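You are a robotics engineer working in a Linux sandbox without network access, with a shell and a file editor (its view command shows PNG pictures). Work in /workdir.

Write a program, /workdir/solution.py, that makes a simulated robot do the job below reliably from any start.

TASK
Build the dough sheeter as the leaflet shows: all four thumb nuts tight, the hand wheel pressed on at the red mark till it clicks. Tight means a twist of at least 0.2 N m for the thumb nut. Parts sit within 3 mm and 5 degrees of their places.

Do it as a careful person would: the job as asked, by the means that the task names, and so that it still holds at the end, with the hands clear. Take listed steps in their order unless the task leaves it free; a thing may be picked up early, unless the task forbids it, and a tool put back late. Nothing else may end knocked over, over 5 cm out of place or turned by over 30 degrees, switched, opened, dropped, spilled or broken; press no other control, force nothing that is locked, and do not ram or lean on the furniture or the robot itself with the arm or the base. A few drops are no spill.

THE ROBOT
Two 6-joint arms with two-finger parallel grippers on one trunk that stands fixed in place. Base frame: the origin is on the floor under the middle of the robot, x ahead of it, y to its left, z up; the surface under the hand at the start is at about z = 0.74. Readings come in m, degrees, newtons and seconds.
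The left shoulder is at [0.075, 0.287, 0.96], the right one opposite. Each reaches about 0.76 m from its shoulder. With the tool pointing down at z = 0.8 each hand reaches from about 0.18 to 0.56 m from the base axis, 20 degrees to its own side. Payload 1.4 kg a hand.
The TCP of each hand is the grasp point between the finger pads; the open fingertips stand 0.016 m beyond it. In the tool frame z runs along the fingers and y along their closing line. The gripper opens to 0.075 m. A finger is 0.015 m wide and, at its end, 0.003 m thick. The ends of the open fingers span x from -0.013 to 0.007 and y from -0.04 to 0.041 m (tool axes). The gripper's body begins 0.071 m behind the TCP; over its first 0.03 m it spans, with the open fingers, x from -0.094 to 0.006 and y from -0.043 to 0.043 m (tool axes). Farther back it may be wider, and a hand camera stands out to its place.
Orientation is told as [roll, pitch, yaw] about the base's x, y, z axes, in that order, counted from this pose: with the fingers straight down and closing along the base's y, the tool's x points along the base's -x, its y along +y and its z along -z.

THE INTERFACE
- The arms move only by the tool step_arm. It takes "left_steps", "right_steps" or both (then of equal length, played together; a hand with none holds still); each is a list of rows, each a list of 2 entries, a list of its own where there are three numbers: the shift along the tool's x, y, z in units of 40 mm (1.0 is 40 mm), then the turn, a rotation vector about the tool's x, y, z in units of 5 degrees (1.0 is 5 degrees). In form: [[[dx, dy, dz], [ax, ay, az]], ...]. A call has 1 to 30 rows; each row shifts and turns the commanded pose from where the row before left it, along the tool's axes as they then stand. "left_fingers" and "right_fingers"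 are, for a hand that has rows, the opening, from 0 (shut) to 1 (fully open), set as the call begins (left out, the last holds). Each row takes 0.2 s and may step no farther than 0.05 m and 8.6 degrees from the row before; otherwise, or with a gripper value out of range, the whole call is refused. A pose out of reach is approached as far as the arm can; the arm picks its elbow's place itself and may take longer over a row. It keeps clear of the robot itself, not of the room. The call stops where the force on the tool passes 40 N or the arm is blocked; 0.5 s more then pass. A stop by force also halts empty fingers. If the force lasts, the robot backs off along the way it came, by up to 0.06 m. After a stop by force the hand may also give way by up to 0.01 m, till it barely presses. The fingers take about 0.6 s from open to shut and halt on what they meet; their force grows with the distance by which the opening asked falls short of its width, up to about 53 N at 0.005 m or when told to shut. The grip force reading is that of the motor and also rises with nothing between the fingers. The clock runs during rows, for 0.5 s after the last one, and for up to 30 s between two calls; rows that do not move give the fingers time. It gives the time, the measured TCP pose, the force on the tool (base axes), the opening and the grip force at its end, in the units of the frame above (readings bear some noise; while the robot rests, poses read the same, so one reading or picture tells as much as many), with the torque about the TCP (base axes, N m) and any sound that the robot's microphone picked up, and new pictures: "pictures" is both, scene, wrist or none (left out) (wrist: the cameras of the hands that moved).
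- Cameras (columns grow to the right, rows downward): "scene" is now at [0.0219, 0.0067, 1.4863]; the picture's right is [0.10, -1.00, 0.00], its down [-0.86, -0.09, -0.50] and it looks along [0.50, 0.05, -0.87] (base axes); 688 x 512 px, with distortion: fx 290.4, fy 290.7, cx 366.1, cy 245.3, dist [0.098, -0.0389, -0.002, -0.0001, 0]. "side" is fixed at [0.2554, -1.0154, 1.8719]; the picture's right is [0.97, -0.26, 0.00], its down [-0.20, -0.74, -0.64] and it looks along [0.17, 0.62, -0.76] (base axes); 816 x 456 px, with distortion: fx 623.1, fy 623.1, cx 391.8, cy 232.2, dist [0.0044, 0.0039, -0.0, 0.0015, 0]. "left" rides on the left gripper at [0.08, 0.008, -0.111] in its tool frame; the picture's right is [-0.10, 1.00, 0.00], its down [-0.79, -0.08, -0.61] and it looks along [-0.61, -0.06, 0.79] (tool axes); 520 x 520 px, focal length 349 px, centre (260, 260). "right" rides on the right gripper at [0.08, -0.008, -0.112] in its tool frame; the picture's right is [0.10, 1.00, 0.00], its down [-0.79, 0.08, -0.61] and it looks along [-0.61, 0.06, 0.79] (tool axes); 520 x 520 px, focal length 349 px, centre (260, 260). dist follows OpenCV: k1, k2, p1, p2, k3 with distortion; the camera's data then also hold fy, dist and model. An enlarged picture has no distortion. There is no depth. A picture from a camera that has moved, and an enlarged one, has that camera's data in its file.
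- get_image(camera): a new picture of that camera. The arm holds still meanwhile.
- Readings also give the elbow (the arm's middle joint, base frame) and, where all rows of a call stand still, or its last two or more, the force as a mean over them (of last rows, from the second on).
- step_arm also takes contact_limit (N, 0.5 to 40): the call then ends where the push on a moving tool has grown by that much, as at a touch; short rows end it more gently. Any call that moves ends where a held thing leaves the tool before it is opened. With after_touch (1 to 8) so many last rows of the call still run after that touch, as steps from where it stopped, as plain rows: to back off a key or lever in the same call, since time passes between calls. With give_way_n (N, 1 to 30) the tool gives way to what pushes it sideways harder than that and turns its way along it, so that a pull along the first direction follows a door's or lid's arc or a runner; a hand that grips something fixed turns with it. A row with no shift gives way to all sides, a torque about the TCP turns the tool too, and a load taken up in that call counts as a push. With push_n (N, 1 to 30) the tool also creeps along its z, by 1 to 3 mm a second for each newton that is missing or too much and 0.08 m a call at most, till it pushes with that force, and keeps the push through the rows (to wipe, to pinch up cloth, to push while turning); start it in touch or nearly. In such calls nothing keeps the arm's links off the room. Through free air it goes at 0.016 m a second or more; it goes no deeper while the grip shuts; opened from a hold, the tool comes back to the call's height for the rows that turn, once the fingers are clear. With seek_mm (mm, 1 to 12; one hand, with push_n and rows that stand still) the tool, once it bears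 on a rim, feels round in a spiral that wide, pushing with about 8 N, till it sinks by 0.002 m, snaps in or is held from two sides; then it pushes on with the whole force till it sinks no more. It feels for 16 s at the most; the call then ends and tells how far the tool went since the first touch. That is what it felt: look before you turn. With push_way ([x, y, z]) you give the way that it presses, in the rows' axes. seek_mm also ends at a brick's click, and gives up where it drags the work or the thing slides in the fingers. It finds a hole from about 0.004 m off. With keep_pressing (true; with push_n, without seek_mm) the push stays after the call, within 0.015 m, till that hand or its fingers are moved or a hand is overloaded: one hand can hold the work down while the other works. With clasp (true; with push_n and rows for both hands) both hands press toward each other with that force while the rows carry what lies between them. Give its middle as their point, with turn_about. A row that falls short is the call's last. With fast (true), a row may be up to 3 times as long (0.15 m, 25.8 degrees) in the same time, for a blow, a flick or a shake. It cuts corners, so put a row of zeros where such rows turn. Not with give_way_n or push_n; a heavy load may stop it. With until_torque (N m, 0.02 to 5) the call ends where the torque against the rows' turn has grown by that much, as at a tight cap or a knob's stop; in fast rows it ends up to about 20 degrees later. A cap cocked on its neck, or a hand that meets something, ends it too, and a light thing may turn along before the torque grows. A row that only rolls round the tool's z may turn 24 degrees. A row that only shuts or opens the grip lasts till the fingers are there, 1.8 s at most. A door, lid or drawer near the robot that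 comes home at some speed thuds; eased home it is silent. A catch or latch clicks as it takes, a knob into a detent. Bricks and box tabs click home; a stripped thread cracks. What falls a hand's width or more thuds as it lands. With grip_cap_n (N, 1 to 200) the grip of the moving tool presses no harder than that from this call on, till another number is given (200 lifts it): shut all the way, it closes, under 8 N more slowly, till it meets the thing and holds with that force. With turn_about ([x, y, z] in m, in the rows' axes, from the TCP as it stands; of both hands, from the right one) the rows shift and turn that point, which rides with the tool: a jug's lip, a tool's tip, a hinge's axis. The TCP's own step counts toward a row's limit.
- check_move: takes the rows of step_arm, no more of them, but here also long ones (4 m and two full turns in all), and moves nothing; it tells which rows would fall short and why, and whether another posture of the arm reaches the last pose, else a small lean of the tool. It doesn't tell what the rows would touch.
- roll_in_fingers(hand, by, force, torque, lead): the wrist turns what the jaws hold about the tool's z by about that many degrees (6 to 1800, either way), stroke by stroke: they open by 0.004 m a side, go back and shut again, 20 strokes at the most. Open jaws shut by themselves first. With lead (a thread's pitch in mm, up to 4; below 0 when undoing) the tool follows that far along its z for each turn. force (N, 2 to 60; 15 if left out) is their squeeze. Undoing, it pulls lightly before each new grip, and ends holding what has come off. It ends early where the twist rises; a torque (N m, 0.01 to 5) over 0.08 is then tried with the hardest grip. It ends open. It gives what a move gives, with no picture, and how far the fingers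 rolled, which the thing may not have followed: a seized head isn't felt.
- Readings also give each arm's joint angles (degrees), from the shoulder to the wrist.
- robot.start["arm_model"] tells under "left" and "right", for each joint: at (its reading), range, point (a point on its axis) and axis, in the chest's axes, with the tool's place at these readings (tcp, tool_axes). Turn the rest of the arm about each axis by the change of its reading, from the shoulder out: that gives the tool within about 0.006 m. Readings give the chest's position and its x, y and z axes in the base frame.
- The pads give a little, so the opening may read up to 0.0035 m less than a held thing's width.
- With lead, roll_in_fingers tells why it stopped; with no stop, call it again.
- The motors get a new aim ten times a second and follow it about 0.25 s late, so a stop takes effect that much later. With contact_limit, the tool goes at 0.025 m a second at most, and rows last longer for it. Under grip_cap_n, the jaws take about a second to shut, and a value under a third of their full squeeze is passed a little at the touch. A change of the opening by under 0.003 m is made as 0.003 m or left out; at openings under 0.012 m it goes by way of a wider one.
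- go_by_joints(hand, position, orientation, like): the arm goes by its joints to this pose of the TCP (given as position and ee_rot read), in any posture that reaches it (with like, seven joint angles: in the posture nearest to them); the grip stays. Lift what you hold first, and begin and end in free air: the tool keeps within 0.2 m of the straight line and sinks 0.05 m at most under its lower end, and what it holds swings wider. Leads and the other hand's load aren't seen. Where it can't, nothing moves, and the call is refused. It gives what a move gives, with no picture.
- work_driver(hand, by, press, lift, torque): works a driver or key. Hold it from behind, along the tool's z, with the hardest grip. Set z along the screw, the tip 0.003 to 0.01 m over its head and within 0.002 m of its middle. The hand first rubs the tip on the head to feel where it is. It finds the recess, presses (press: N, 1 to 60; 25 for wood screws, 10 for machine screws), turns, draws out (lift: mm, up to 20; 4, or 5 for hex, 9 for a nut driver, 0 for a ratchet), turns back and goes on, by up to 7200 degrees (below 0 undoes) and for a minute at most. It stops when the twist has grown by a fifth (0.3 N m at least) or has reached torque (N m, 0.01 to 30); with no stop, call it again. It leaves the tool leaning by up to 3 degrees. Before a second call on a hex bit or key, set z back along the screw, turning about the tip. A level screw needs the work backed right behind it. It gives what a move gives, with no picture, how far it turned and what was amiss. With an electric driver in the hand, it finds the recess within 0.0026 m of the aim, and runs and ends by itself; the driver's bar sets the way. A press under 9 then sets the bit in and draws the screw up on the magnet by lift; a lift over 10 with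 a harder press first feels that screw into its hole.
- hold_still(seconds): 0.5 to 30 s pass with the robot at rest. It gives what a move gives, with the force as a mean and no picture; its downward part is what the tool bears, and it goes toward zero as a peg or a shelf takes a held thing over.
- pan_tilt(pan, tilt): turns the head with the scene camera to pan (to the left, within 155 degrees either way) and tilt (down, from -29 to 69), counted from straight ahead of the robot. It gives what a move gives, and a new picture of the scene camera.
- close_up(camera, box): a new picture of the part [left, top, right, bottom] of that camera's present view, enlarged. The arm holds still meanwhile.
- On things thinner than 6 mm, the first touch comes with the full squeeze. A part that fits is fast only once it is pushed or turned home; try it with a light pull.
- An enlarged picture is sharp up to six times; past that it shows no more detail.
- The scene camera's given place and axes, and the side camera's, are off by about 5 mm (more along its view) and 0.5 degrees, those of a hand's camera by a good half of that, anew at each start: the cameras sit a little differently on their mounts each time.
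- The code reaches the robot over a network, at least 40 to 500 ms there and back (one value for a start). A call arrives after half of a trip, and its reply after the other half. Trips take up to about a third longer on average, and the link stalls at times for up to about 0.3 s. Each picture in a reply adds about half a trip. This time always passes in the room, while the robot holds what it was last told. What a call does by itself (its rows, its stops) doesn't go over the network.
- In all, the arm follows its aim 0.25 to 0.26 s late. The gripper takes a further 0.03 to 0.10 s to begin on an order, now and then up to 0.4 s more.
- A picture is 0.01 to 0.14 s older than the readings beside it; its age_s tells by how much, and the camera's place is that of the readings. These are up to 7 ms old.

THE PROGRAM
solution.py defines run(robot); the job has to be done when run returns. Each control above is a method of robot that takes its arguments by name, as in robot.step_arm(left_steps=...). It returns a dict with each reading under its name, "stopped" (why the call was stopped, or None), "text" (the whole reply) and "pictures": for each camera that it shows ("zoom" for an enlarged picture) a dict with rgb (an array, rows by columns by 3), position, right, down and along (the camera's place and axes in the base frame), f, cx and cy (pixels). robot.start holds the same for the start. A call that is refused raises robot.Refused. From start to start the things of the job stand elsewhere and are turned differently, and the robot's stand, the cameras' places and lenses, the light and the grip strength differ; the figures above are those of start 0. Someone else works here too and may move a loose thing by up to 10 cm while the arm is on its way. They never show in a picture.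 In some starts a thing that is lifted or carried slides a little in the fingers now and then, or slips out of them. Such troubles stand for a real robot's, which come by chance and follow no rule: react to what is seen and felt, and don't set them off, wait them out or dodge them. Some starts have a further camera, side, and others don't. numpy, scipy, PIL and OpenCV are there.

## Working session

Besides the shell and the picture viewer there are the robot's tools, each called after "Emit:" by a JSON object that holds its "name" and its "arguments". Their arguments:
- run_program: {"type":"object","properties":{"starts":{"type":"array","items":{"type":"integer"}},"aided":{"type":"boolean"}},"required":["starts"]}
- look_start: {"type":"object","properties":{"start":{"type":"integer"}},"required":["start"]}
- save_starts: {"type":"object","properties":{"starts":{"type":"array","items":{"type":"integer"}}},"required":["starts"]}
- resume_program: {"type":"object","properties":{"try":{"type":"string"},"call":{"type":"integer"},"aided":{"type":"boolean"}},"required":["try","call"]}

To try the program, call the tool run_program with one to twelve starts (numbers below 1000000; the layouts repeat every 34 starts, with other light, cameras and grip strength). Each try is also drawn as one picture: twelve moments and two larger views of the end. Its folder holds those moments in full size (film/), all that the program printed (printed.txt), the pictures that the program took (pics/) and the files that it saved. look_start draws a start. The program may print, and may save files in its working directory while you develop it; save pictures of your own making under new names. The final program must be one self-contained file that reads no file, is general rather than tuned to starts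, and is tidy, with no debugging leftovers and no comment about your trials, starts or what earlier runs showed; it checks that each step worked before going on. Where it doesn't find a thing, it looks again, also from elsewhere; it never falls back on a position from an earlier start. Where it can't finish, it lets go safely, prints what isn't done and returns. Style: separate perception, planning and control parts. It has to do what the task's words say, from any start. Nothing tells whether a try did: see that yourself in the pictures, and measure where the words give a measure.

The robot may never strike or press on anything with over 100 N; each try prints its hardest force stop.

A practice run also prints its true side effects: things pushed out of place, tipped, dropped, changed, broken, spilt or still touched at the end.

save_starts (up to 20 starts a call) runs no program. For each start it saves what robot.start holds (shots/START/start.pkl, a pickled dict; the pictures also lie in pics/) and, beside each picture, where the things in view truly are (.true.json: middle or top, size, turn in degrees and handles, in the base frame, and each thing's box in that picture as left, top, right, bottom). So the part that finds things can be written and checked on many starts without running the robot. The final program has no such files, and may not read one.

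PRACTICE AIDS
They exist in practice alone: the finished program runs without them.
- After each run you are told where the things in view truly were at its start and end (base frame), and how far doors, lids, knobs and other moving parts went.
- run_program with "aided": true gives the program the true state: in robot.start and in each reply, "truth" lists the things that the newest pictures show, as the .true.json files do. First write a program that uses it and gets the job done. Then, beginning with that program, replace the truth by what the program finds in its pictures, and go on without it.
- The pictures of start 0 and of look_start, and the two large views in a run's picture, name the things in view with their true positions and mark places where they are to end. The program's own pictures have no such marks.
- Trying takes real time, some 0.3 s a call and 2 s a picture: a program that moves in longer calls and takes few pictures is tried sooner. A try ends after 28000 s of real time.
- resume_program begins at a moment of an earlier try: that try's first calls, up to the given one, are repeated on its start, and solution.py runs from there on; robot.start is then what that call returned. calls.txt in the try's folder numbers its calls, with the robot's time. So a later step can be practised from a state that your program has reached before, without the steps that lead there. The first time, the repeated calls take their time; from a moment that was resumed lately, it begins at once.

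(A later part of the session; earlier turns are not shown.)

```bash
cd /workdir; cat src/a_geom.py src/b_parts.py src/c_robot.py
```

```text
import collections
import functools
import itertools

import cv2
import numpy as np
from scipy.linalg import block_diag
from scipy.spatial.transform import Rotation

MM = 0.001
DEG = np.pi / 180
TABLE_Z = 0.74
SIDE = {'left': 1, 'right': -1}
TOOL_DOWN = np.diag([-1.0, 1.0, -1.0])
UP = np.array([0.0, 0.0, 1.0])


# ======================================================================================
# Geometry
# ======================================================================================

def rot_x(a):
    c, s = np.cos(a), np.sin(a)
    return np.array([[1, 0, 0], [0, c, -s], [0, s, c]])


def rot_y(a):
    c, s = np.cos(a), np.sin(a)
    return np.array([[c, 0, s], [0, 1, 0], [-s, 0, c]])


def rot_z(a):
    c, s = np.cos(a), np.sin(a)
    return np.array([[c, -s, 0], [s, c, 0], [0, 0, 1]])


def rot_of(vector):
    return cv2.Rodrigues(np.array(vector, float))[0]


def vector_of(rot):
    return Rotation.from_matrix(rot).as_rotvec()


def frame(at=(0, 0, 0), rot=None):
    pose = np.eye(4)
    pose[:3, 3] = at
    if rot is not None:
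        pose[:3, :3] = rot
    return pose


def flat(x, y, yaw, z=TABLE_Z):
    return frame((x, y, z), rot_z(yaw))


def inverse(pose):
    return frame(-pose[:3, :3].T @ pose[:3, 3], pose[:3, :3].T)


def carry(pose, points):
    return np.asarray(points, float) @ pose[:3, :3].T + pose[:3, 3]


def shifted(pose, by):
    return frame(pose[:3, 3] + by, pose[:3, :3])


def nudged(pose, twist):
    """The pose shifted by twist[:3] and turned by twist[3:] about its own origin (outer axes)."""
    return frame(pose[:3, 3] + twist[:3], rot_of(twist[3:]) @ pose[:3, :3])


def twist_between(a, b):
    return np.r_[b[:3, 3] - a[:3, 3], vector_of(b[:3, :3] @ a[:3, :3].T)]


def gap_between(a, b):
    twist = twist_between(a, b)
    return np.linalg.norm(twist[:3]), np.linalg.norm(twist[3:])


def is_near(a, b, within):
    """Tells if two poses agree within a distance; a difference in height counts half."""
    twist = twist_between(a, b)
    return np.linalg.norm(twist[:3] * (1, 1, 0.5)) < within and np.linalg.norm(twist[3:]) < within / 0.08


def yaw_of(pose):
    return np.arctan2(pose[1, 0], pose[0, 0])


def wrapped(angle, period=2 * np.pi):
    return (angle + period / 2) % period - period / 2


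def unit(v):
    return v / np.maximum(np.linalg.norm(v, axis=-1, keepdims=True), 1e-12)


def corner_distance(a, b):
    return np.hypot(np.maximum(a, 0), np.maximum(b, 0)) + np.minimum(np.maximum(a, b), 0)


class Shape:
    """A rigid thing made of boxes and cylinders, with the edges that a camera sees on it. Sizes are given in mm."""

    def __init__(self, spacing=2.0):
        self.spacing = spacing * MM
        self.boxes, self.cylinders, self.hoops = [], [], []
        self.points, self.tangents = np.zeros((0, 3)), np.zeros((0, 3))
        self.flanks = []
        self.low, self.high = np.full(3, np.inf), np.full(3, -np.inf)

    def _steps(self, length):
        n = max(1, int(round(length / self.spacing)))
        return (np.arange(n) + 0.5) / n

    def _add_edge(self, points, tangents):
        self.points = np.vstack([self.points, points])
        self.tangents = np.vstack([self.tangents, np.broadcast_to(tangents, points.shape)])

    def _grow(self, low, high):
        self.low, self.high = np.minimum(self.low, low), np.maximum(self.high, high)

    def line(self, a, b):
        a, b = np.array(a) * MM, np.array(b) * MM
        self._add_edge(a + self._steps(np.linalg.norm(b - a))[:, None] * (b - a), unit(b - a))
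        return self

    def loop(self, corners):
        for a, b in zip(corners, corners[1:] + corners[:1]):
            self.line(a, b)
        return self

    def rectangle(self, x0, x1, y0, y1, z):
        return self.loop([(x0, y0, z), (x1, y0, z), (x1, y1, z), (x0, y1, z)])

    def ring(self, centre, radius, axis=2):
        u, v = np.eye(3)[(axis + 1) % 3], np.eye(3)[(axis + 2) % 3]
        a = 2 * np.pi * self._steps(max(2 * np.pi * radius * MM, 16 * self.spacing))[:, None]
        self._add_edge((np.array(centre) + radius * (np.cos(a) * u + np.sin(a) * v)) * MM, np.cos(a) * v - np.sin(a) * u)
        return self

    def box(self, x0, x1, y0, y1, z0, z1, edges=True):
        self.boxes.append((np.array([x0, y0, z0]) * MM, np.array([x1, y1, z1]) * MM))
        self._grow(*self.boxes[-1])
        if edges:
            self.rectangle(x0, x1, y0, y1, z0).rectangle(x0, x1, y0, y1, z1)
            for x, y in itertools.product((x0, x1), (y0, y1)):
                self.line((x, y, z0), (x, y, z1))
        return self

    def cylinder(self, foot, radius, length, axis=2, rings=(0, 1), solid=True):
        along = np.eye(3)[axis]
        for end in rings:
            self.ring(np.array(foot) + end * length * along, radius, axis)
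        foot, radius, length = np.array(foot) * MM, radius * MM, length * MM
        self.flanks.append((foot + self._steps(length)[:, None] * length * along, radius, axis))
        self._grow(foot - radius * (1 - along), foot + radius * (1 - along) + length * along)
        if solid:
            self.cylinders.append((foot, radius, length, axis))
        return self

    def hoop(self, radius, half, z0, z1):
        """A solid ring about the z axis, without edges of its own."""
        self.hoops.append(np.array([radius, half, z0, z1]) * MM)
        self._grow(np.array([-radius - half, -radius - half, z0]) * MM, np.array([radius + half, radius + half, z1]) * MM)
        return self

    def edges(self, eye):
        """Points and tangents of the sharp edges, and of the round parts' outlines as seen from eye."""
        points, tangents = [self.points], [self.tangents]
        for spine, radius, axis in self.flanks:
            along = np.eye(3)[axis]
            out = (eye - spine[0]) * (1 - along)
            k = radius / max(np.linalg.norm(out), radius * 1.01)
            for sign in (-1, 1):
                points.append(spine + radius * (k * unit(out) + sign * np.sqrt(1 - k * k) * np.cross(along, unit(out))))
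                tangents.append(np.broadcast_to(along, spine.shape))
        return np.vstack(points), np.vstack(tangents)

    def hides(self, eye, points, skin=0.15 * MM):
        """Which of the points lie behind this shape as seen from eye."""
        ray = points - eye
        ray[np.abs(ray) < 1e-9] = 1e-9

        def slab(low, high, rays):
            a, b = (low - eye) / rays, (high - eye) / rays
            return np.minimum(a, b), np.maximum(a, b)

        enter, leave = slab(self.low, self.high, ray)
        near = np.flatnonzero(np.maximum(enter.max(1), 0) < np.minimum(leave.min(1), 1))
        hidden = np.zeros(len(points), bool)
        if not len(near):
            return hidden
        ray = ray[near]
        for low, high in self.boxes:
            enter, leave = slab(low + skin, high - skin, ray)
            hidden[near] |= np.maximum(enter.max(1), 0) < np.minimum(leave.min(1), 1)
        for foot, radius, length, axis in self.cylinders:
            across = 1 - np.eye(3)[axis]
            o, d = (eye - foot) * across, ray * across
            a, b = (d * d).sum(1), d @ o
            square = b * b - a * (o @ o - (radius - skin) ** 2)
            root = np.sqrt(np.maximum(square, 0))
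            enter, leave = slab(foot + skin, foot + length - skin, ray)
            hidden[near] |= (square > 0) & (np.maximum(np.maximum((-b - root) / a, enter[:, axis]), 0)
                                            < np.minimum(np.minimum((root - b) / a, leave[:, axis]), 1))
        for radius, half, z0, z1 in self.hoops:
            for z in np.linspace(z0 + MM, z1 - MM, 3):
                t = (z - eye[2]) / ray[:, 2]
                hidden[near] |= (t > 0) & (t < 1) & (np.abs(np.hypot(*(eye[:2] + t[:, None] * ray[:, :2]).T) - radius) < half)
        return hidden

    def distance(self, points):
        """Signed distance of the points from the shape."""
        best = np.full(len(points), np.inf)
        for low, high in self.boxes:
            q = np.maximum(low - points, points - high)
            best = np.minimum(best, np.linalg.norm(np.maximum(q, 0), axis=1) + np.minimum(q.max(1), 0))
        for foot, radius, length, axis in self.cylinders:
            d = points - foot
            best = np.minimum(best, corner_distance(np.hypot(d[:, (axis + 1) % 3], d[:, (axis + 2) % 3]) - radius,
                                                    np.maximum(-d[:, axis], d[:, axis] - length)))
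        for radius, half, z0, z1 in self.hoops:
            best = np.minimum(best, corner_distance(np.abs(np.hypot(points[:, 0], points[:, 1]) - radius) - half,
                                                    np.maximum(z0 - points[:, 2], points[:, 2] - z1)))
        return best

    def skin(self):
        """Points on the surface, close enough to each other to draw the shape into a height map."""
        def steps(a, b):
            return np.linspace(a, b, int(np.ceil((b - a) / (1.8 * MM))) + 1)

        def grid(*values):
            return np.stack(np.meshgrid(*values), -1).reshape(-1, len(values))

        def round_part(foot, radii, heights, axis):
            r, a, h = grid(radii, steps(0, 2 * np.pi * max(radii)) / max(radii), heights).T
            return foot + np.roll(np.column_stack([h, r * np.cos(a), r * np.sin(a)]), axis, 1)

        parts = []
        for low, high in self.boxes:
            parts += [grid(*[(low[i], high[i]) if i == face else steps(low[i], high[i]) for i in range(3)]) for face in range(3)]
        for foot, radius, length, axis in self.cylinders:
            parts += [round_part(foot, [radius], steps(0, length), axis), round_part(foot, steps(0, radius), (0, length), axis)]
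        for radius, half, z0, z1 in self.hoops:
            parts.append(round_part(0, steps(radius - half, radius + half), steps(z0, z1), 2))
        return np.vstack(parts).astype(np.float32)


# ======================================================================================
# The kit: shapes (long side along x, foot at z = 0) and places on the base
# ======================================================================================

CORNERS = list(itertools.product((-1, 1), (-1, 1)))
PLATE_TOP = 12
STUD_X, STUD_Y, STUD_TOP = 28, 105, 128
POST_X, POST_Y, POST_TOP, PIN_TOP = 56, 55, 52, 60


def base_shape():
    shape = Shape(3).box(-89.6, 89.6, -129.5, 129.5, 0, 10.5).box(-87, 87, -127, 127, 0, PLATE_TOP, False)
    shape.rectangle(-82, -50, -125.5, -93.5, PLATE_TOP)
    shape.spacing = 1.5 * MM
    for a, b in CORNERS:
        shape.cylinder((a * POST_X, b * POST_Y, PLATE_TOP), 11, POST_TOP - PLATE_TOP - 0.3, rings=(1,))
        shape.cylinder((a * POST_X, b * POST_Y, POST_TOP), 3.9, PIN_TOP - POST_TOP - 2, rings=())
        shape.cylinder((a * STUD_X, b * STUD_Y, PLATE_TOP), 5, 108 - PLATE_TOP, rings=())
        shape.cylinder((a * STUD_X, b * STUD_Y, 109), 4, STUD_TOP - 110, rings=())
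        shape.ring((a * STUD_X, b * STUD_Y, STUD_TOP), 3)
    return shape


def block_shape():
    shape = Shape(1.5).box(-40, 40, -12, 12, 0, 21, False).rectangle(-40, 40, -12, 12, 0)
    for a in (-1, 1):
        shape.box(*sorted((a * 7.8, a * 40)), -12, 12, 0, 36, False).ring((a * STUD_X, 0, 36), 5.2)
        shape.loop([(a * 8.2, -12, 36), (a * 40, -12, 36), (a * 40, 12, 36), (a * 8.2, 12, 36)])
        shape.line((-4, a * 12, 21), (4, a * 12, 21))
        for b in (-12, 12):
            shape.line((a * 40, b, 0), (a * 40, b, 36)).line((a * 7.8, b, 25), (a * 7.8, b, 34))
    return shape


def bar_shape(height):
    shape = Shape(1.5).box(-39.8, 39.8, -11.8, 11.8, 0.25, height - 0.25)
    return shape.ring((STUD_X, 0, height), 5.4).ring((-STUD_X, 0, height), 5.4)


def board_shape():
    shape = Shape(2).box(-85, 85, -29, 29, 0, 8, False).rectangle(-85, 85, -29, 29, 0.3)
    for a in (-1, 1):
        lip = sorted((a * 85, a * 77.2))
        shape.box(*lip, -29, 29, 8, 18, False).rectangle(*lip, -29, 29, 17.7).ring((a * POST_Y, 0, 7.9), 4.4)
        shape.line((a * 77.2, -29, 8), (a * 77.2, 29, 8)).line((-77, a * 29, 7.8), (77, a * 29, 7.8))
        for b in (-29, 29):
            shape.line((a * 85, b, 0), (a * 85, b, 18))
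    return shape


def guard_shape():
    shape = Shape(2.5).box(-120, 120, -42, 42, 0.2, 3.8).box(-44.3, 44.3, -7.9, 7.9, 4, 27)
    for a, b in CORNERS:
        shape.ring((a * STUD_Y, b * STUD_X, 4), 5.3)
    return shape


def nut_shape():
    return Shape(1.5).cylinder((0, 0, 4), 13.1, 10).cylinder((0, 0, 0), 8.3, 4, rings=(0,)).ring((0, 0, 14), 4)


def roller_shape(driven):
    """A roller's origin lies on its axis; the red collar is at +x."""
    shape = Shape(2.5).cylinder((-90.5, 0, 0), 20, 181, 0).cylinder((-120.5, 0, 0), 6.9, 30, 0, rings=(0,))
    shape.cylinder((90.5, 0, 0), 6.9, 30, 0, rings=() if driven else (1,))
    if driven:
        shape.cylinder((120.5, 0, 0), 10.8, 9, 0).cylinder((129.5, 0, 0), 6.9, 19.5, 0, rings=(1,))
    return shape


def wheel_shape():
    shape = Shape(2).ring((0, 0, 10.6), 49.1).ring((0, 0, 2), 49.9).ring((0, 0, 10.6), 39).ring((0, 0, 2), 39)
    shape.cylinder((0, 0, 0), 13.5, 25.3, rings=(1,)).cylinder((44, 0, 16), 8.2, 27, rings=(1,))
    for k, side in itertools.product(range(3), (-4.5, 4.5)):
        shape.line(rot_z(k * 120 * DEG) @ (15, side, 8.3), rot_z(k * 120 * DEG) @ (38, side, 8.3))
    shape.box(0, 40, -4.4, 4.4, 1, 8.2, False)
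    return shape.hoop(44.5, 5.2, 1, 11)


def cradle_shape():
    shape = Shape(3).box(-60, 60, -64, 64, 0, 6, False)
    for y in (-61, -18, 18, 61):
        shape.box(-60, 60, y - 3, y + 3, 0, 14, False)
    return shape


def leaflet_shape():
    """The leaflet's face; it stands on its -x edge and leans back."""
    return Shape(6).box(0, 298, -210, 210, -3, 0, False).rectangle(0, 298, -210, 210, 0)


LEAFLET_LEAN = frame((0, 0, 2 * MM), rot_y(-60 * DEG))
SHAPES = {'base': base_shape(), 'cradle': cradle_shape(), 'block': block_shape(), 'spacer': bar_shape(8), 'clamp': bar_shape(16),
          'board': board_shape(), 'guard': guard_shape(), 'nut': nut_shape(), 'wheel': wheel_shape(),
          'plain': roller_shape(False), 'drive': roller_shape(True), 'leaflet': leaflet_shape()}


# ======================================================================================
# The robot: arm kinematics and the shape of a hand
# ======================================================================================

JOINT_LOW = np.array([-148, -40, 2, -88, -88, -118]) * DEG
JOINT_HIGH = np.array([148, 118, 168, 88, 88, 118]) * DEG
UPPER_ARM, FOREARM, WRIST_LINK = 0.264, np.array([-0.06, 0, 0.245]), 0.074
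SHOULDER_OUT, WRIST_TO_TCP = 0.02, np.array([-0.044, 0, -0.1663])
FULL_OPENING = 0.075
INWARD_SWING = 68 * DEG
BODY_CORNER = np.array([0.15, 0.42, 0.87])
HAND_BALLS = np.array([(0, 0, 0, 53), (-44, 0, -85, 80), (-44, 0, -166, 102)]) * MM


def turns_about(axis, angles):
    c, s, i, j = np.cos(angles), np.sin(angles), (axis + 1) % 3, (axis + 2) % 3
    rot = np.zeros(np.shape(angles) + (3, 3))
    rot[..., axis, axis], rot[..., i, i], rot[..., j, j], rot[..., j, i], rot[..., i, j] = 1, c, c, s, -s
    return rot


def frames(at, rot):
    poses = np.zeros(np.broadcast_shapes(at.shape[:-1], rot.shape[:-2]) + (4, 4))
    poses[..., :3, :3], poses[..., :3, 3], poses[..., 3, 3] = rot, at, 1
    return poses


def arm_root(hand):
    return np.array([0.06, 0.3 * SIDE[hand], 0.96])


def read_joints(hand, reading):
    a, s = reading[hand + '_joint angles'], -SIDE[hand]
    return np.array([s * a[0], a[1], a[3], a[4], s * (a[5] - 90), s * a[6]]) * DEG


def read_pose(hand, reading):
    roll, pitch, yaw = np.array(reading[hand + '_ee_rot']) * DEG
    return frame(reading[hand + '_position'], rot_z(yaw) @ rot_y(pitch) @ rot_x(roll) @ TOOL_DOWN)


Chain = collections.namedtuple('Chain', 'tool pivots axes')


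def arm_chain(hand, q):
    """The tool's pose, and a point and the direction of each joint's axis, for one or many sets of joint angles."""
    swing = turns_about(2, q[..., 0])
    upper = swing @ turns_about(1, q[..., 1])
    fore = upper @ turns_about(1, q[..., 2])
    link = fore @ turns_about(1, q[..., 3] - np.pi)
    wrist = link @ turns_about(0, -q[..., 4])
    grip = wrist @ turns_about(2, -q[..., 5])
    shoulder = arm_root(hand) + SHOULDER_OUT * swing[..., 0]
    elbow = shoulder + UPPER_ARM * upper[..., 2]
    knuckle = elbow + fore @ FOREARM
    centre = knuckle - WRIST_LINK * link[..., 2]
    side = swing[..., 1]
    return Chain(frames(centre + grip @ WRIST_TO_TCP, grip @ TOOL_DOWN),
                 np.stack([arm_root(hand) + 0 * shoulder, shoulder, elbow, knuckle, centre, centre], -2),
                 np.stack([swing[..., 2], side, side, side, -link[..., 0], -wrist[..., 2]], -2))


def arm_joints(hand, poses):
    """Joint angles for one or many tool poses, and how much farther (m) the arm could stretch there."""
    grip = poses[..., :3, :3] @ TOOL_DOWN
    centre = poses[..., :3, 3] - grip @ WRIST_TO_TCP - arm_root(hand)
    swing = np.arctan2(centre[..., 1], centre[..., 0])
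    grip = turns_about(2, -swing) @ grip
    sideways, pitch = np.arcsin(np.clip(grip[..., 1, 2], -1, 1)), np.arctan2(grip[..., 0, 2], grip[..., 2, 2])
    grip = turns_about(0, sideways) @ turns_about(1, -pitch) @ grip
    out = np.hypot(centre[..., 0], centre[..., 1]) - SHOULDER_OUT + WRIST_LINK * np.sin(pitch)
    rise = centre[..., 2] + WRIST_LINK * np.cos(pitch)
    fore, span = np.linalg.norm(FOREARM), np.hypot(out, rise)
    bend = np.arccos(np.clip((span ** 2 - UPPER_ARM ** 2 - fore ** 2) / (2 * UPPER_ARM * fore), -1, 1))
    shoulder = np.arctan2(out, rise) - np.arctan2(fore * np.sin(bend), UPPER_ARM + fore * np.cos(bend))
    elbow = bend - np.arctan2(FOREARM[0], FOREARM[2])
    roll = -np.arctan2(grip[..., 1, 0], grip[..., 0, 0])
    return np.stack([swing, shoulder, elbow, wrapped(pitch + np.pi - shoulder - elbow), sideways, roll], -1), UPPER_ARM + fore - span


def body_clearance(poses):
    """How far a hand at these tool poses stays from the robot's own body."""
    points = poses[..., None, :3, 3] + np.einsum('...ij,kj->...ki', poses[..., :3, :3], HAND_BALLS[:, :3])
    outside = np.maximum(np.stack([points[..., 0], np.abs(points[..., 1]), points[..., 2]], -1) - BODY_CORNER, 0)
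    return (np.linalg.norm(outside, axis=-1) - HAND_BALLS[:, 3]).min(-1)


def tool_turned(yaw=0.0, tilt=0.0, lean=0.0):
    """Fingers down and closing across yaw; tilt lowers the camera's side, lean tips the tool along its closing line."""
    return rot_z(yaw) @ rot_x(lean) @ rot_y(-tilt) @ TOOL_DOWN


# The finger on the tool's +y side with the grip shut (mm): its outer and its inner outline as the hand camera sees them.
FINGER_OUTER = [(7.7, 1.9, 14.5), (7.9, 3.6, 3.9), (7.6, 5.8, -7.4), (8, 6.7, -13.7), (8.3, 16.4, -37.3), (9.1, 22.7, -54.7)]
FINGER_INNER = [(7.9, 0.2, 15.9), (-4.1, 0.1, 15.8), (-8.2, 0.1, 11.4), (-17, 0, 0.9), (-27.3, 0.7, -10.8), (-39.2, 1.1, -27)]
FINGER_ROOT = [(-72, 1, -58), (9, 1, -70), (9, 27, -70), (9, 27, -58)]
BALL = unit(np.array([v for v in itertools.product((-3, -1, 1, 3), repeat=3) if np.abs(v).max() == 3], float))
SLIDE_EDGE = np.array([(8, -80, -56), (8, 80, -56)]) * MM


def both_fingers(points, opening):
    points = np.array(points) * MM + (0, opening / 2, 0)
    return [points, points * (1, -1, 1)]


def finger_outlines(opening):
    shape = Shape(2)
    for outline in both_fingers(FINGER_OUTER, opening) + both_fingers(FINGER_INNER, opening):
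        for a, b in zip(outline[:-1] / MM, outline[1:] / MM):
            shape.line(a, b)
    return shape


def span(a, b, step):
    return np.linspace(a, b, max(2, int(np.ceil(abs(b - a) / step)) + 1))


@functools.lru_cache(64)
def hand_points(hand, opening_mm):
    """Points all over the side of a hand that can meet something (tool frame); the fingers' ends come first."""
    points = []
    for z in (16, 11, 5, -2, -10, -18, -26, -34, -42, -50, -57):
        back = np.interp(z, (-57, -45, -27, 1, 16), (-88, -64, -41, -18, -5))
        thick = np.interp(z, (-57, -37, -14, 4, 16), (24, 17, 7.5, 4, 2.5))
        points += [(x, s * (opening_mm / 2 + y), z) for x in span(back, 8, 7) for y in span(0, thick, 9) for s in (-1, 1)]
    wide = max(45, opening_mm / 2 + 25)
    points += [(x, y, -57) for x in span(-94, 8, 9) for y in span(-wide, wide, 9)]
    for z in (-66, -75, -84, -93, -101):
        half = wide if z > -80 else 45
        points += [(x, y, z) for x in (-94, 8) for y in span(-half, half, 9)]
        points += [(x, y, z) for x in span(-94, 8, 9) for y in (-half, half)]
    points += [(-44 + 33 * np.cos(a), 33 * np.sin(a), z) for a in np.arange(12) * 30 * DEG for z in span(-112, -170, 15)]
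    y = 8 * SIDE[hand]
    points += [(x, y + s, -120 - (80 - x) * 0.15) for x in span(-10, 75, 8) for s in (-5, 5)]
    return np.vstack([points, (84, y, -116) + 23 * BALL]) * MM
```

Emit:
{"name": "resume_program", "arguments": {"try": "027_start14", "call": 421, "aided": true}}

```text
start 14: the program ran to its end; ended at 873 s after 110 calls; force stops 0; side effects: sh nut3 is still touched; picture: runs/028_start14/film.png
truly, at the start (base frame, m): sheeter base middle [0.49, 0.212, 0.804], turned -89.0 degrees; bearing block middle [0.345, -0.074, 0.758], turned 73.0 degrees; bearing block middle [0.52, -0.252, 0.758], turned -98.0 degrees; bearing block middle [0.507, -0.16, 0.758], turned 54.0 degrees; bearing block middle [0.42, -0.182, 0.758], turned -166.0 degrees; gap spacer middle [0.457, -0.075, 0.744], turned 53.0 degrees; clamp bar middle [0.461, 0.005, 0.748], turned 107.0 degrees; dough board middle [0.655, 0.272, 0.749], turned -88.0 degrees; gap spacer middle [0.359, 0.011, 0.744], turned 75.0 degrees; clamp bar middle [0.633, -0.087, 0.748], turned 77.0 degrees; dough board middle [0.646, 0.069, 0.749], turned -93.0 degrees; plain roller middle [0.531, 0.492, 0.766], turned -88.0 degrees; drive roller middle [0.548, 0.414, 0.766], turned -88.0 degrees; roller guard middle [0.49, 0.681, 0.754], turned 105.0 degrees; thumb nut middle [0.359, 0.374, 0.747], turned -42.0 degrees; thumb nut middle [0.32, 0.25, 0.747], turned -136.0 degrees
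truly, at the end (base frame, m): sheeter base middle [0.49, 0.212, 0.804], turned -89.0 degrees; bearing block middle [0.489, 0.317, 0.77], turned 91.0 degrees; bearing block middle [0.492, 0.107, 0.814], turned -89.0 degrees; bearing block middle [0.488, 0.317, 0.814], turned 91.0 degrees; bearing block middle [0.493, 0.107, 0.77], turned -89.0 degrees; gap spacer middle [0.492, 0.107, 0.792], turned 91.0 degrees; clamp bar middle [0.488, 0.317, 0.84], turned 91.0 degrees; dough board middle [0.547, 0.213, 0.801], turned 91.0 degrees; gap spacer middle [0.489, 0.317, 0.792], turned 91.0 degrees; clamp bar middle [0.492, 0.107, 0.84], turned 91.0 degrees; dough board middle [0.434, 0.212, 0.801], turned 91.0 degrees; plain roller middle [0.491, 0.211, 0.78], turned -179.0 degrees; drive roller middle [0.49, 0.196, 0.824], turned -179.0 degrees; roller guard middle [0.49, 0.212, 0.862], turned -89.0 degrees; thumb nut middle [0.359, 0.374, 0.747], turned -42.0 degrees; thumb nut middle [0.32, 0.25, 0.747], turned -136.0 degrees
4 [1.0 0.0 0.0] down [1.4 0.6 6.8] F[1 -2 11] -> [1.5 0.7 6.8] F[-0 -2 11]
4 [0.0 -1.5 0.0] down [0.5 -0.6 7.3] F[2 -1 11] -> [0.6 -0.5 7.4] F[1 -1 10]
4 [0.0 1.5 0.0] down [-1.1 1.1 0.0] F[0 0 -1] -> [-1.3 1.4 -0.0] F[3 -0 2]
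4 [-2.5 0.0 0.0] down [-2.6 0.4 7.7] F[2 -2 8] -> [-1.6 0.9 1.2] F[2 -0 -0]
4 [0.0 2.5 0.0] down [-1.3 1.5 1.6] F[-3 0 -1] -> [-1.2 1.2 0.5] F[2 -0 3]
4 [0.0 -3.5 0.0] down [-0.1 -3.1 7.8] F[2 -2 12] -> [-0.0 -3.4 7.8] F[0 -1 11]
2.5 [0.0 1.5 0.0] down [-0.7 2.3 2.7] F[-1 -0 1] -> [-1.3 1.2 0.4] F[2 -0 0]
2.5 [-2.0 0.0 0.0] down [-2.5 -0.7 7.9] F[1 -2 10] -> [-2.4 -0.8 8.0] F[2 -1 12]
seek [0.0 2.0 0.0] down [0.0 2.3 8.0] F[0 -1 10] stopped in row 3 (left hand): it sank and bears again, or is held from two sides; the commanded pose is now the measured one -> [-1.0 1.6 0.3] F[2 -0 3]
seek [-2.5 0.0 0.0] down [-3.3 -0.2 8.1] F[1 -0 10] head pan, tilt: [8.0, 56.1] -> [-1.7 -0.6 9.5] F[2 -1 8]
```

```bash
cd /workdir; cat src/d_vision.py src/e_survey.py
```

```text
# ======================================================================================
# Perception: fitting shapes to the edges in a picture
# ======================================================================================

class View:
    """A picture without distortion; pose is the camera's place as best known (x right, y down, z along)."""

    def __init__(self, picture, pose=None):
        self.rgb = picture['rgb']
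        self.f, self.centre = picture['f'], np.array([picture['cx'], picture['cy']]) - 0.5
        self.given = frame(picture['position'], Rotation.from_matrix(
            np.column_stack([picture['right'], picture['down'], picture['along']])).as_matrix())
        self.pose = self.given if pose is None else pose
        self.size = np.array(self.rgb.shape[1::-1])
        self.smooth = cv2.GaussianBlur(self.rgb.astype(np.float32), (0, 0), 0.8)
        self.floor = 0.2 * float(np.percentile(self.smooth[::4, ::4].mean(2), 85)) + 5
        self.blind = np.zeros(self.rgb.shape[:2], bool)
        self.maps, self.shares = (None, None), {}

    def pixels(self, local):
        return self.centre + self.f * local[..., :2] / np.maximum(local[..., 2:], 1e-3)

    def project(self, points):
        return self.pixels(carry(inverse(self.pose), points))

    def shows(self, pixels, border=3):
        inside = ((pixels >= border) & (pixels < self.size - 1 - border)).all(-1)
        column, row = np.moveaxis(np.clip(np.rint(pixels), 0, self.size - 1).astype(int), -1, 0)
        return inside & ~self.blind[row, column]

    def sample(self, image, pixels):
        pixels = pixels.astype(np.float32)
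        return cv2.remap(image, pixels[..., 0], pixels[..., 1], cv2.INTER_LINEAR, borderMode=cv2.BORDER_REPLICATE)

    def visible_edges(self, bodies, others=(), most=900):
        """Edge points, tangents and owners of the bodies, (shape, pose) pairs, that nothing hides."""
        eye, camera = self.pose[:3, 3], inverse(self.pose)
        found = [np.zeros((0, 7))]
        for k, (shape, at) in enumerate(bodies):
            p, t = shape.edges(carry(inverse(at), eye))
            found.append(np.column_stack([carry(at, p), t @ at[:3, :3].T, np.full(len(p), k)]))
        found = np.vstack(found)
        local = carry(camera, found[:, :3])
        end_on = np.abs((unit(found[:, :3] - eye) * found[:, 3:6]).sum(1)) > 0.97
        found = thinned(found[(local[:, 2] > 0.02) & self.shows(self.pixels(local)) & ~end_on], 2 * most)
        for shape, at in list(bodies) + list(others):
            back = inverse(at)
            found = found[~shape.hides(carry(back, eye), carry(back, found[:, :3]))]
        found = thinned(found, most)
        return found[:, :3], found[:, 3:6], found[:, 6].astype(int)

    def normals(self, local, tangents):
        along = unit(self.pixels(local + 1e-4 * tangents) - self.pixels(local))
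        return along[:, ::-1] * (-1, 1)

    def contrast(self, pixels, normals, reach):
        """Relative contrast across each edge at whole-pixel offsets from -reach to reach."""
        offsets = np.arange(-reach - 1, reach + 2)
        line = pixels[:, None] + offsets[None, :, None] * normals[:, None]
        along = (normals[:, ::-1] * (-1, 1))[:, None]
        before, here, after = (self.sample(self.smooth, line + k * along) for k in (-1.5, 0, 1.5))
        mean = (before + here + after) / 3
        across = np.linalg.norm(mean[:, 2:] - mean[:, :-2], axis=2) / 2
        sideways = np.linalg.norm(after - before, axis=2)[:, 1:-1] / 3
        level = cv2.blur(mean.mean(2), (7, 1))[:, 1:-1] + self.floor
        return np.maximum(across - sideways, 0) / level * self.shows(line[:, 1:-1], 1)

    def match(self, pixels, normals, spread):
        """For each edge point the offset to the most likely edge in the picture, and a weight."""
        reach = int(np.ceil(2.5 * spread)) + 1
        c = self.contrast(pixels, normals, reach)
        left, mid, right = c[:, :-2], c[:, 1:-1], c[:, 2:]
        peak = (mid >= left) & (mid > right) & (mid > 0.02) & (left > 0) & (right > 0)
        offset = np.arange(1 - reach, reach) + 0.5 * (left - right) / np.minimum(left - 2 * mid + right, -1e-9) * peak
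        strength = np.minimum(mid / 0.1, 1) * peak
        best = np.argmax(np.sqrt(np.minimum(mid, 0.25)) * strength * np.exp(-0.5 * (offset / spread) ** 2), 1)
        rows = np.arange(len(c))
        return offset[rows, best], strength[rows, best]

    def edge_maps(self, blur):
        """Contrast of the picture across edges of twelve directions, widened by blur pixels."""
        if self.maps[0] != blur:
            dx, dy = (cv2.Sobel(self.smooth, cv2.CV_32F, *d, ksize=3) / 8 for d in ((1, 0), (0, 1)))
            level = cv2.blur(self.smooth.mean(2), (7, 7)) + self.floor
            xx, xy, yy = (dx * dx).sum(2), (dx * dy).sum(2), (dy * dy).sum(2)
            strength = np.minimum(np.sqrt(xx + yy) / level / 0.12, 1) * ~self.blind
            angle = 0.5 * np.arctan2(2 * xy, xx - yy)
            ways = ((strength * np.exp(3 * np.cos(2 * angle - k * np.pi / 6) - 3)).astype(np.float32) for k in range(12))
            self.maps = blur, np.array([cv2.GaussianBlur(w, (0, 0), blur) - 0.7 * cv2.blur(w, (int(12 * blur) | 1,) * 2)
                                        for w in ways])
        return self.maps[1]

    def slopes(self, local, normals, pivot):
        """How the edge points move across their edges with a twist about pivot (camera axes)."""
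        z = local[:, 2:]
        pull = self.f / z * np.column_stack([normals, -(normals * local[:, :2]).sum(1, keepdims=True) / z])
        return np.stack([pull, np.cross(local - pivot, pull)], 1)

    def agreement(self, bodies, others=(), within=1.5):
        """For each body, how many of its visible edge points lie on an edge of the picture, and how many there are."""
        points, tangents, owner = self.visible_edges(bodies, others, 1500)
        hits = np.zeros(len(points))
        if len(points):
            local = carry(inverse(self.pose), points)
            offset, weight = self.match(self.pixels(local), self.normals(local, tangents @ self.pose[:3, :3]), within)
            hits = (np.abs(offset) < within) * np.minimum(2 * weight, 1)
        return np.bincount(owner, hits, len(bodies)), np.bincount(owner, minlength=len(bodies))

    def share(self, bodies, others=(), within=1.5):
        hits, counts = self.agreement(bodies, others, within)
        return hits.sum() / (counts.sum() + 5)

    def evidence(self, body, others):
        """Like share, but a body that is mostly hidden cannot come out well."""
        hits, counts = self.agreement([body], others)
        return hits[0] / (max(counts[0], 0.55 * len(self.visible_edges([body], (), 1500)[0])) + 5)


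def thinned(rows, most):
    return rows if len(rows) <= most else rows[np.linspace(0, len(rows) - 1, most).astype(int)]


def twist_pose(twist):
    return frame(twist[:3], rot_of(twist[3:]))


Fit = collections.namedtuple('Fit', 'motion covariance poses')


def fit_edges(views, bodies, others, pivot, sigma, slack=None, start=None, spreads=(5, 3, 2, 1.3)):
    """Lays the bodies on the edges in the views.

    They move as one group by a twist in the axes of the frame pivot, whose expected sizes (or covariance) sigma gives;
    where slack gives such sizes for each body, each also moves by itself in its own axes. The answer holds the group's
    motion (a pose to apply from the left), the covariance of its twist, and the bodies' poses before that motion.
    """
    sizes = block_diag(*(np.linalg.cholesky(s) if np.ndim(s) == 2 else np.diag(np.maximum(s, 1e-7))
                         for s in [sigma] + list(slack or ())))
    twists = np.zeros(len(sizes))
    if start is not None:
        twists[:6] = start
    normal = np.eye(len(sizes))

    def state():
        own = [at @ twist_pose(twists[6 * k + 6:6 * k + 12]) if slack else at for k, (_, at) in enumerate(bodies)]
        return pivot @ twist_pose(twists[:6]) @ inverse(pivot), own

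    def measure(view, points, tangents, owner, spread):
        motion, own = state()
        to_camera = inverse(view.pose) @ motion
        each = (to_camera @ np.array(own))[owner]
        local = np.einsum('nij,nj->ni', each[:, :3, :3], points) + each[:, :3, 3]
        normals = view.normals(local, np.einsum('nij,nj->ni', each[:, :3, :3], tangents))
        slopes = np.zeros((len(points), len(sizes) // 6, 2, 3))
        group = to_camera @ pivot
        slopes[:, 0] = view.slopes(local, normals, group[:3, 3]) @ view.pose[:3, :3].T @ pivot[:3, :3]
        if slack:
            slopes[np.arange(len(points)), owner + 1] = view.slopes(local, normals, each[:, :3, 3]) @ each[:, :3, :3]
        return (slopes.reshape(len(points), -1) @ sizes, *view.match(view.pixels(local), normals, spread))

    for spread in spreads:
        motion, own = state()
        now = [(shape, motion @ at) for (shape, _), at in zip(bodies, own)]
        back = np.array([inverse(at) for _, at in now])
        seen = []
        for view in views:
            points, tangents, owner = view.visible_edges(now, others)
            if len(points) >= 8:
                seen.append((view, np.einsum('nij,nj->ni', back[owner, :3, :3], points) + back[owner, :3, 3],
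                             np.einsum('nij,nj->ni', back[owner, :3, :3], tangents), owner))
        for _ in range(3 if seen else 0):
            slopes, offset, strength = (np.concatenate(x) for x in zip(*(measure(*one, spread) for one in seen)))
            step = np.zeros(len(sizes))
            for _ in range(3):
                weight = strength / (1 + ((offset - slopes @ step) / (0.7 * spread)) ** 2) ** 2 / (2 + spread ** 2)
                normal = slopes.T @ (slopes * weight[:, None]) + np.eye(len(sizes))
                step = np.linalg.solve(normal, slopes.T @ (weight * offset) - np.linalg.solve(sizes, twists))
            twists += sizes @ step
    motion, own = state()
    return Fit(motion, (sizes @ np.linalg.solve(normal, sizes.T))[:6, :6], own)


def search_twist(view, bodies, others, pivot, twists, blur, keep=3):
    """Of many candidate twists (as in fit_edges), the few distinct ones whose edges fall best on the picture's."""
    points, tangents, _ = view.visible_edges(bodies, others, 300)
    if len(points) < 8:
        return [np.zeros(6)]
    maps = view.edge_maps(blur)
    points, tangents = carry(inverse(pivot), points), tangents @ pivot[:3, :3]
    to_camera = inverse(view.pose) @ pivot
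    scores = np.zeros(len(twists))
    turns, group = np.unique(twists[:, 3:], axis=0, return_inverse=True)
    for k, turn in enumerate(turns):
        rows = np.flatnonzero(group.ravel() == k)
        turned = to_camera @ frame(rot=rot_of(turn))
        local = carry(turned, points)
        normals = view.normals(local, tangents @ turned[:3, :3].T)
        way = np.rint(np.arctan2(normals[:, 1], normals[:, 0]) / np.pi * 12).astype(int) % 12
        pixels = view.pixels(local[None] + (twists[rows, :3] @ to_camera[:3, :3].T)[:, None])
        inside = ((pixels >= 0) & (pixels < view.size - 1)).all(2)
        pixels = np.clip(np.rint(pixels), 0, view.size - 1).astype(int)
        scores[rows] = (maps[way[None], pixels[..., 1], pixels[..., 0]] * inside).mean(1)
    chosen, seen = [], []
    for k in np.argsort(-scores)[:400]:
        pixels = view.pixels(carry(to_camera @ frame(twists[k, :3], rot_of(twists[k, 3:])), points[::8]))
        if all(np.linalg.norm(pixels - other, axis=1).mean() > 3 * blur for other in seen):
            chosen.append(twists[k])
            seen.append(pixels)
            if len(chosen) == keep:
                break
    return chosen


def twist_grid(*spans):
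    """All combinations of six spans, each a pair (reach, step) or None."""
    values = [[0.0] if s is None else np.arange(-int(s[0] / s[1]), int(s[0] / s[1]) + 1) * s[1] for s in spans]
    return np.array(list(itertools.product(*values)))


# ======================================================================================
# Perception: finding the parts on the table with the head camera
# ======================================================================================

# Colours as logarithms relative to the table's: brightness, red over green, blue over green; then their spreads.
COLOURS = {'table': ((0, 0, 0), (0.3, 0.05, 0.07)), 'white': ((0.3, -0.1, 0.22), (0.22, 0.07, 0.09)),
           'black': ((-1.1, -0.12, 0.25), (0.35, 0.1, 0.14)), 'wood': ((-0.15, 0.13, -0.17), (0.3, 0.06, 0.09)),
           'steel': ((-0.15, -0.11, 0.23), (0.3, 0.06, 0.08)), 'brass': ((-0.4, 0.16, -0.9), (0.5, 0.13, 0.3)),
           'red': ((-1.05, 0.8, 0.13), (0.5, 0.25, 0.2)), 'slate': ((-0.5, -0.18, 0.29), (0.25, 0.07, 0.09))}

Look = collections.namedtuple('Look', 'colour length width top turn rest probes')
KNOB = (44, 0, 36, 'red')
LOOKS = {
    'base': Look('slate', 180, 260, 10, 360, 0, [(-65, -109, 10, 'red'), (0, 0, 10, 'slate'), (-65, 109, 10, 'slate')]),
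    'guard': Look('red', 240, 84, 4, 180, 0, [(-80, 0, 4, 'red'), (0, 0, 27, 'black'), (80, 0, 4, 'red')]),
    'drive': Look('steel', 180, 40, 30, 360, 26, [(125, 0, 10, 'red'), (-60, 0, 19, 'steel')]),
    'plain': Look('steel', 180, 40, 30, 180, 26, [(0, 0, 19, 'steel')]),
    'board': Look('wood', 170, 58, 8, 180, 0, [(-30, 0, 8, 'wood'), (30, 0, 8, 'wood')]),
    'wheel': Look('black', 100, 100, 10, 360, 0, [(0, 0, 25, 'black'), KNOB, KNOB]),
    'block': Look('pale', 80, 26, 30, 180, 0, [(-15, 0, 36, 'white'), (15, 0, 36, 'white')]),
    'clamp': Look('black', 80, 24, 16, 180, 0, [(-12, 0, 16, 'black'), (12, 0, 16, 'black')]),
    'spacer': Look('brass', 80, 24, 8, 180, 0, [(-12, 0, 8, 'brass'), (12, 0, 8, 'brass')]),
    'nut': Look('brass', 27, 27, 10, 0, 0, [(0, 8.5, 14, 'brass'), (0, -8.5, 14, 'brass')]),
}
KIT = {'base': 1, 'guard': 1, 'drive': 1, 'plain': 1, 'board': 2, 'wheel': 1, 'block': 4, 'clamp': 2, 'spacer': 2, 'nut': 4}
FOUND_SHARE = 0.5


class Survey:
    """The table as seen from above, put together from enlarged pictures of the head camera."""

    CELL = 2 * MM
    CORNER = np.array([0.1, -0.8])
    CELLS = (450, 880)

    def __init__(self, views):
        self.views = views
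        self.eye = views[0].pose[:3, 3]
        grid = np.moveaxis(np.indices(self.CELLS), 0, -1) * self.CELL + self.CORNER
        grid = np.dstack([grid, np.full(self.CELLS, TABLE_Z)])
        top, depth = np.zeros(grid.shape, np.float32), np.zeros(self.CELLS)
        for view in views:
            pixels = view.project(grid)
            inside = np.minimum(pixels, view.size - 1 - pixels).min(2) * view.shows(pixels)
            better = inside > depth
            top[better], depth[better] = view.sample(view.smooth, pixels)[better], inside[better]
        self.colours = self.classify(top, depth > 0)
        self.colours['pale'] = np.maximum.reduce([self.colours['white'], 0.8 * self.colours['steel'], 0.6 * self.colours['slate']])
        self.outline = self.table_outline()
        self.open = cv2.fillConvexPoly(np.zeros(self.CELLS, np.float32), self.cells_of(self.outline), 1)

    @staticmethod
    def classify(top, seen):
        """How well each cell fits each of the colours."""
        logs = np.log(top + 4)
        tone = np.dstack([logs[..., 1], logs[..., 0] - logs[..., 1], logs[..., 2] - logs[..., 1]])
        warmth = tone[..., 1] - tone[..., 2]
        middle = np.median(tone[seen & (warmth > np.percentile(warmth[seen], 55))], 0)
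        bare = (seen & (np.abs(tone - middle) < (0.7, 0.05, 0.08)).all(2)).astype(np.float32)
        weight = cv2.GaussianBlur(bare, (0, 0), 25)[..., None]
        tone -= (cv2.GaussianBlur(tone * bare[..., None], (0, 0), 25) + 1e-3 * middle) / (weight + 1e-3)
        return {name: (np.exp(-0.125 * (((tone - mean) / spread) ** 2).sum(2) ** 2) * seen).astype(np.float32)
                for name, (mean, spread) in COLOURS.items()}

    def cell_of(self, points):
        """The cell in which the camera sees these points."""
        k = (self.eye[2] - TABLE_Z) / (self.eye[2] - points[..., 2:])
        cell = (self.eye[:2] + k * (points[..., :2] - self.eye[:2]) - self.CORNER) / self.CELL
        return tuple(np.moveaxis(np.clip(np.rint(cell), 0, np.array(self.CELLS) - 1).astype(int), -1, 0))

    def place_of(self, cell, height):
        k = 1 - height / (self.eye[2] - TABLE_Z)
        return self.eye[:2] + k * (np.array(cell) * self.CELL + self.CORNER - self.eye[:2])

    def cells_of(self, outline):
        return np.ascontiguousarray(np.rint((outline - self.CORNER) / self.CELL).astype(np.int32)[:, ::-1])

    def strike_out(self, shape, pose):
        """Leaves the cells that a known body covers out of further searches."""
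        low, high = shape.low, np.minimum(shape.high, (1, 1, 12 * MM))
        rows, columns = self.cell_of(carry(pose, list(itertools.product(*zip(low, high)))))
        cv2.fillConvexPoly(self.open, cv2.convexHull(np.column_stack([columns, rows]).astype(np.int32)), 0)

    def table_outline(self):
        bare = cv2.morphologyEx((self.colours['table'] > 0.4).astype(np.uint8), cv2.MORPH_OPEN, np.ones((5, 5)))
        outline = max(cv2.findContours(bare, cv2.RETR_EXTERNAL, cv2.CHAIN_APPROX_SIMPLE)[0], key=cv2.contourArea)
        return (cv2.convexHull(outline)[:, 0, ::-1] * self.CELL + self.CORNER).astype(np.float32)

    def best_view(self, point):
        def depth(view):
            pixel = view.project(point)
            return np.minimum(pixel, view.size - pixel).min()
        return max(self.views, key=depth)

    def patches(self, colour, length, width, yaws, count, ring=False):
        """The cells and yaws at which a patch of that size and colour stands out best."""
        reach = int((np.hypot(length, width) / 2 + 12) * MM / self.CELL)
        u, v = (np.indices((2 * reach + 1,) * 2) - reach) * self.CELL / MM
        best, way = np.full(self.CELLS, -1, np.float32), np.zeros(self.CELLS)
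        for yaw in yaws:
            a, b = u * np.cos(yaw) + v * np.sin(yaw), v * np.cos(yaw) - u * np.sin(yaw)
            out = np.hypot(a, b) - length / 2 if length == width else np.maximum(abs(a) - length / 2, abs(b) - width / 2)
            inner, band = (out < 0) & (out > (-12 if ring else -1e3)), (out > 3) & (out < 12)
            score = cv2.filter2D(colour, -1, (inner / inner.sum() - 0.7 * band / band.sum()).astype(np.float32))
            way[score > best] = yaw
            best = np.maximum(best, score)
        found = []
        while len(found) < count and best.max() > 0.15:
            cell = np.unravel_index(np.argmax(best), self.CELLS)
            found.append((cell, way[cell]))
            cv2.circle(best, (int(cell[1]), int(cell[0])), int(max(width, 30) * 0.6 * MM / self.CELL), -1, -1)
        return found

    def colour_share(self, kind, pose):
        probes = LOOKS[kind].probes
        rows, columns = self.cell_of(carry(pose, np.array([p[:3] for p in probes]) * MM))
        return np.mean([self.colours[p[3]][max(r - 1, 0):r + 2, max(c - 1, 0):c + 2].max()
                        for p, r, c in zip(probes, rows, columns)])

    def settle(self, kind, guess, others, shift, turn):
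        """Fits a part that lies near the guess; gives its pose and the share of its edges that the picture bears out."""
        view, bodies, pivot = self.best_view(guess[:3, 3]), [(SHAPES[kind], guess)], frame(guess[:3, 3])
        size = np.linalg.norm(SHAPES[kind].high[:2])
        twists = twist_grid((shift, 2 * MM), (shift, 2 * MM), None, None, None, (turn, 2.5 * MM / size))
        results = []
        for start in search_twist(view, bodies, others, pivot, twists, 2, keep=2):
            fit = fit_edges([view], bodies, others, pivot, (0.01, 0.01, 0.003, 0.005, 0.005, 0.2 * (turn > 0)),
                            start=start, spreads=(3, 1.5))
            pose = fit.motion @ guess
            results.append((view.evidence((SHAPES[kind], pose), others), pose))
        share, pose = max(results, key=lambda r: r[0])
        on_ray = self.eye + (pose[:3, 3] - self.eye) * (self.eye[2] - guess[2, 3]) / (self.eye[2] - pose[2, 3])
        return share, shifted(frame(guess[:3, 3], rot_z(yaw_of(pose) - yaw_of(guess)) @ guess[:3, :3]), on_ray - guess[:3, 3])

    def find(self, kind, count, known):
        """Up to count parts of a kind that lie on the table clear of the known bodies, the surest first."""
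        look = LOOKS[kind]
        yaws = np.arange(0, 180, 9) * DEG if look.length != look.width else [0]
        colour = self.colours[look.colour] * self.open
        results = []
        for cell, yaw in self.patches(colour, look.length, look.width, yaws, count + 3, kind == 'wheel'):
            guesses = [flat(*self.place_of(cell, look.top * MM), yaw + turn * DEG, TABLE_Z + look.rest * MM)
                       for turn in np.arange(0, max(look.turn, 1), 6 if kind == 'wheel' else 180)]
            if kind == 'wheel':
                guesses = [max(guesses, key=lambda pose: self.colour_share(kind, pose))]
            for guess in guesses:
                if not is_taken(guess, known):
                    share, pose = self.settle(kind, guess, known, 12 * MM, 14 * DEG * (look.turn > 0))
                    results.append((share * (0.3 + 0.7 * self.colour_share(kind, pose)), pose))
        found = []
        for share, pose in sorted(results, key=lambda r: -r[0]):
            if share > FOUND_SHARE and len(found) < count and not is_taken(pose, known + [(SHAPES[kind], p) for p in found]):
                found.append(pose)
                self.strike_out(SHAPES[kind], pose)
        return found

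    def find_leaflet(self):
        """The leaflet is the large white stain on the table; the side of it that faces the robot is its foot."""
        stains = cv2.morphologyEx((self.colours['table'] < 0.3).astype(np.uint8) * self.open, cv2.MORPH_CLOSE, np.ones((5, 5)))
        count, labels = cv2.connectedComponents(cv2.morphologyEx(stains, cv2.MORPH_OPEN, np.ones((9, 9))).astype(np.uint8))
        paper = np.bincount(labels.ravel(), (self.colours['white'] * self.open).ravel(), count)[1:]
        if count < 2 or paper.max() * self.CELL ** 2 < 0.015:
            return None
        points = np.argwhere(labels == np.argmax(paper) + 1) * self.CELL + self.CORNER
        results = []
        hull = cv2.approxPolyDP(cv2.convexHull(points.astype(np.float32)), 8 * MM, True)[:, 0]
        for a, b in zip(hull, np.roll(hull, 1, 0)):
            yaw = wrapped(np.arctan2(*(b - a)[::-1]) - np.pi / 2, np.pi)
            if abs(yaw) < 50 * DEG and np.linalg.norm(b - a) > 0.2 and (a + b)[0] / 2 < points[:, 0].mean():
                along = unit(b - a) * 0.21
                for middle in (a + along, b - along):
                    results.append(self.settle('leaflet', flat(*middle, yaw) @ LEAFLET_LEAN, (), 14 * MM, 2 * DEG))
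        share, pose = max(results, key=lambda r: r[0], default=(0, None))
        if share < 0.3:
            return None
        self.strike_out(SHAPES['leaflet'], pose)
        return pose


def is_taken(pose, bodies):
    middle = pose[:3, 3] * (1, 1, 0) + (0, 0, max(pose[2, 3], TABLE_Z + 5 * MM))
    return any(shape.distance(carry(inverse(at), middle[None]))[0] < 6 * MM for shape, at in bodies)
```

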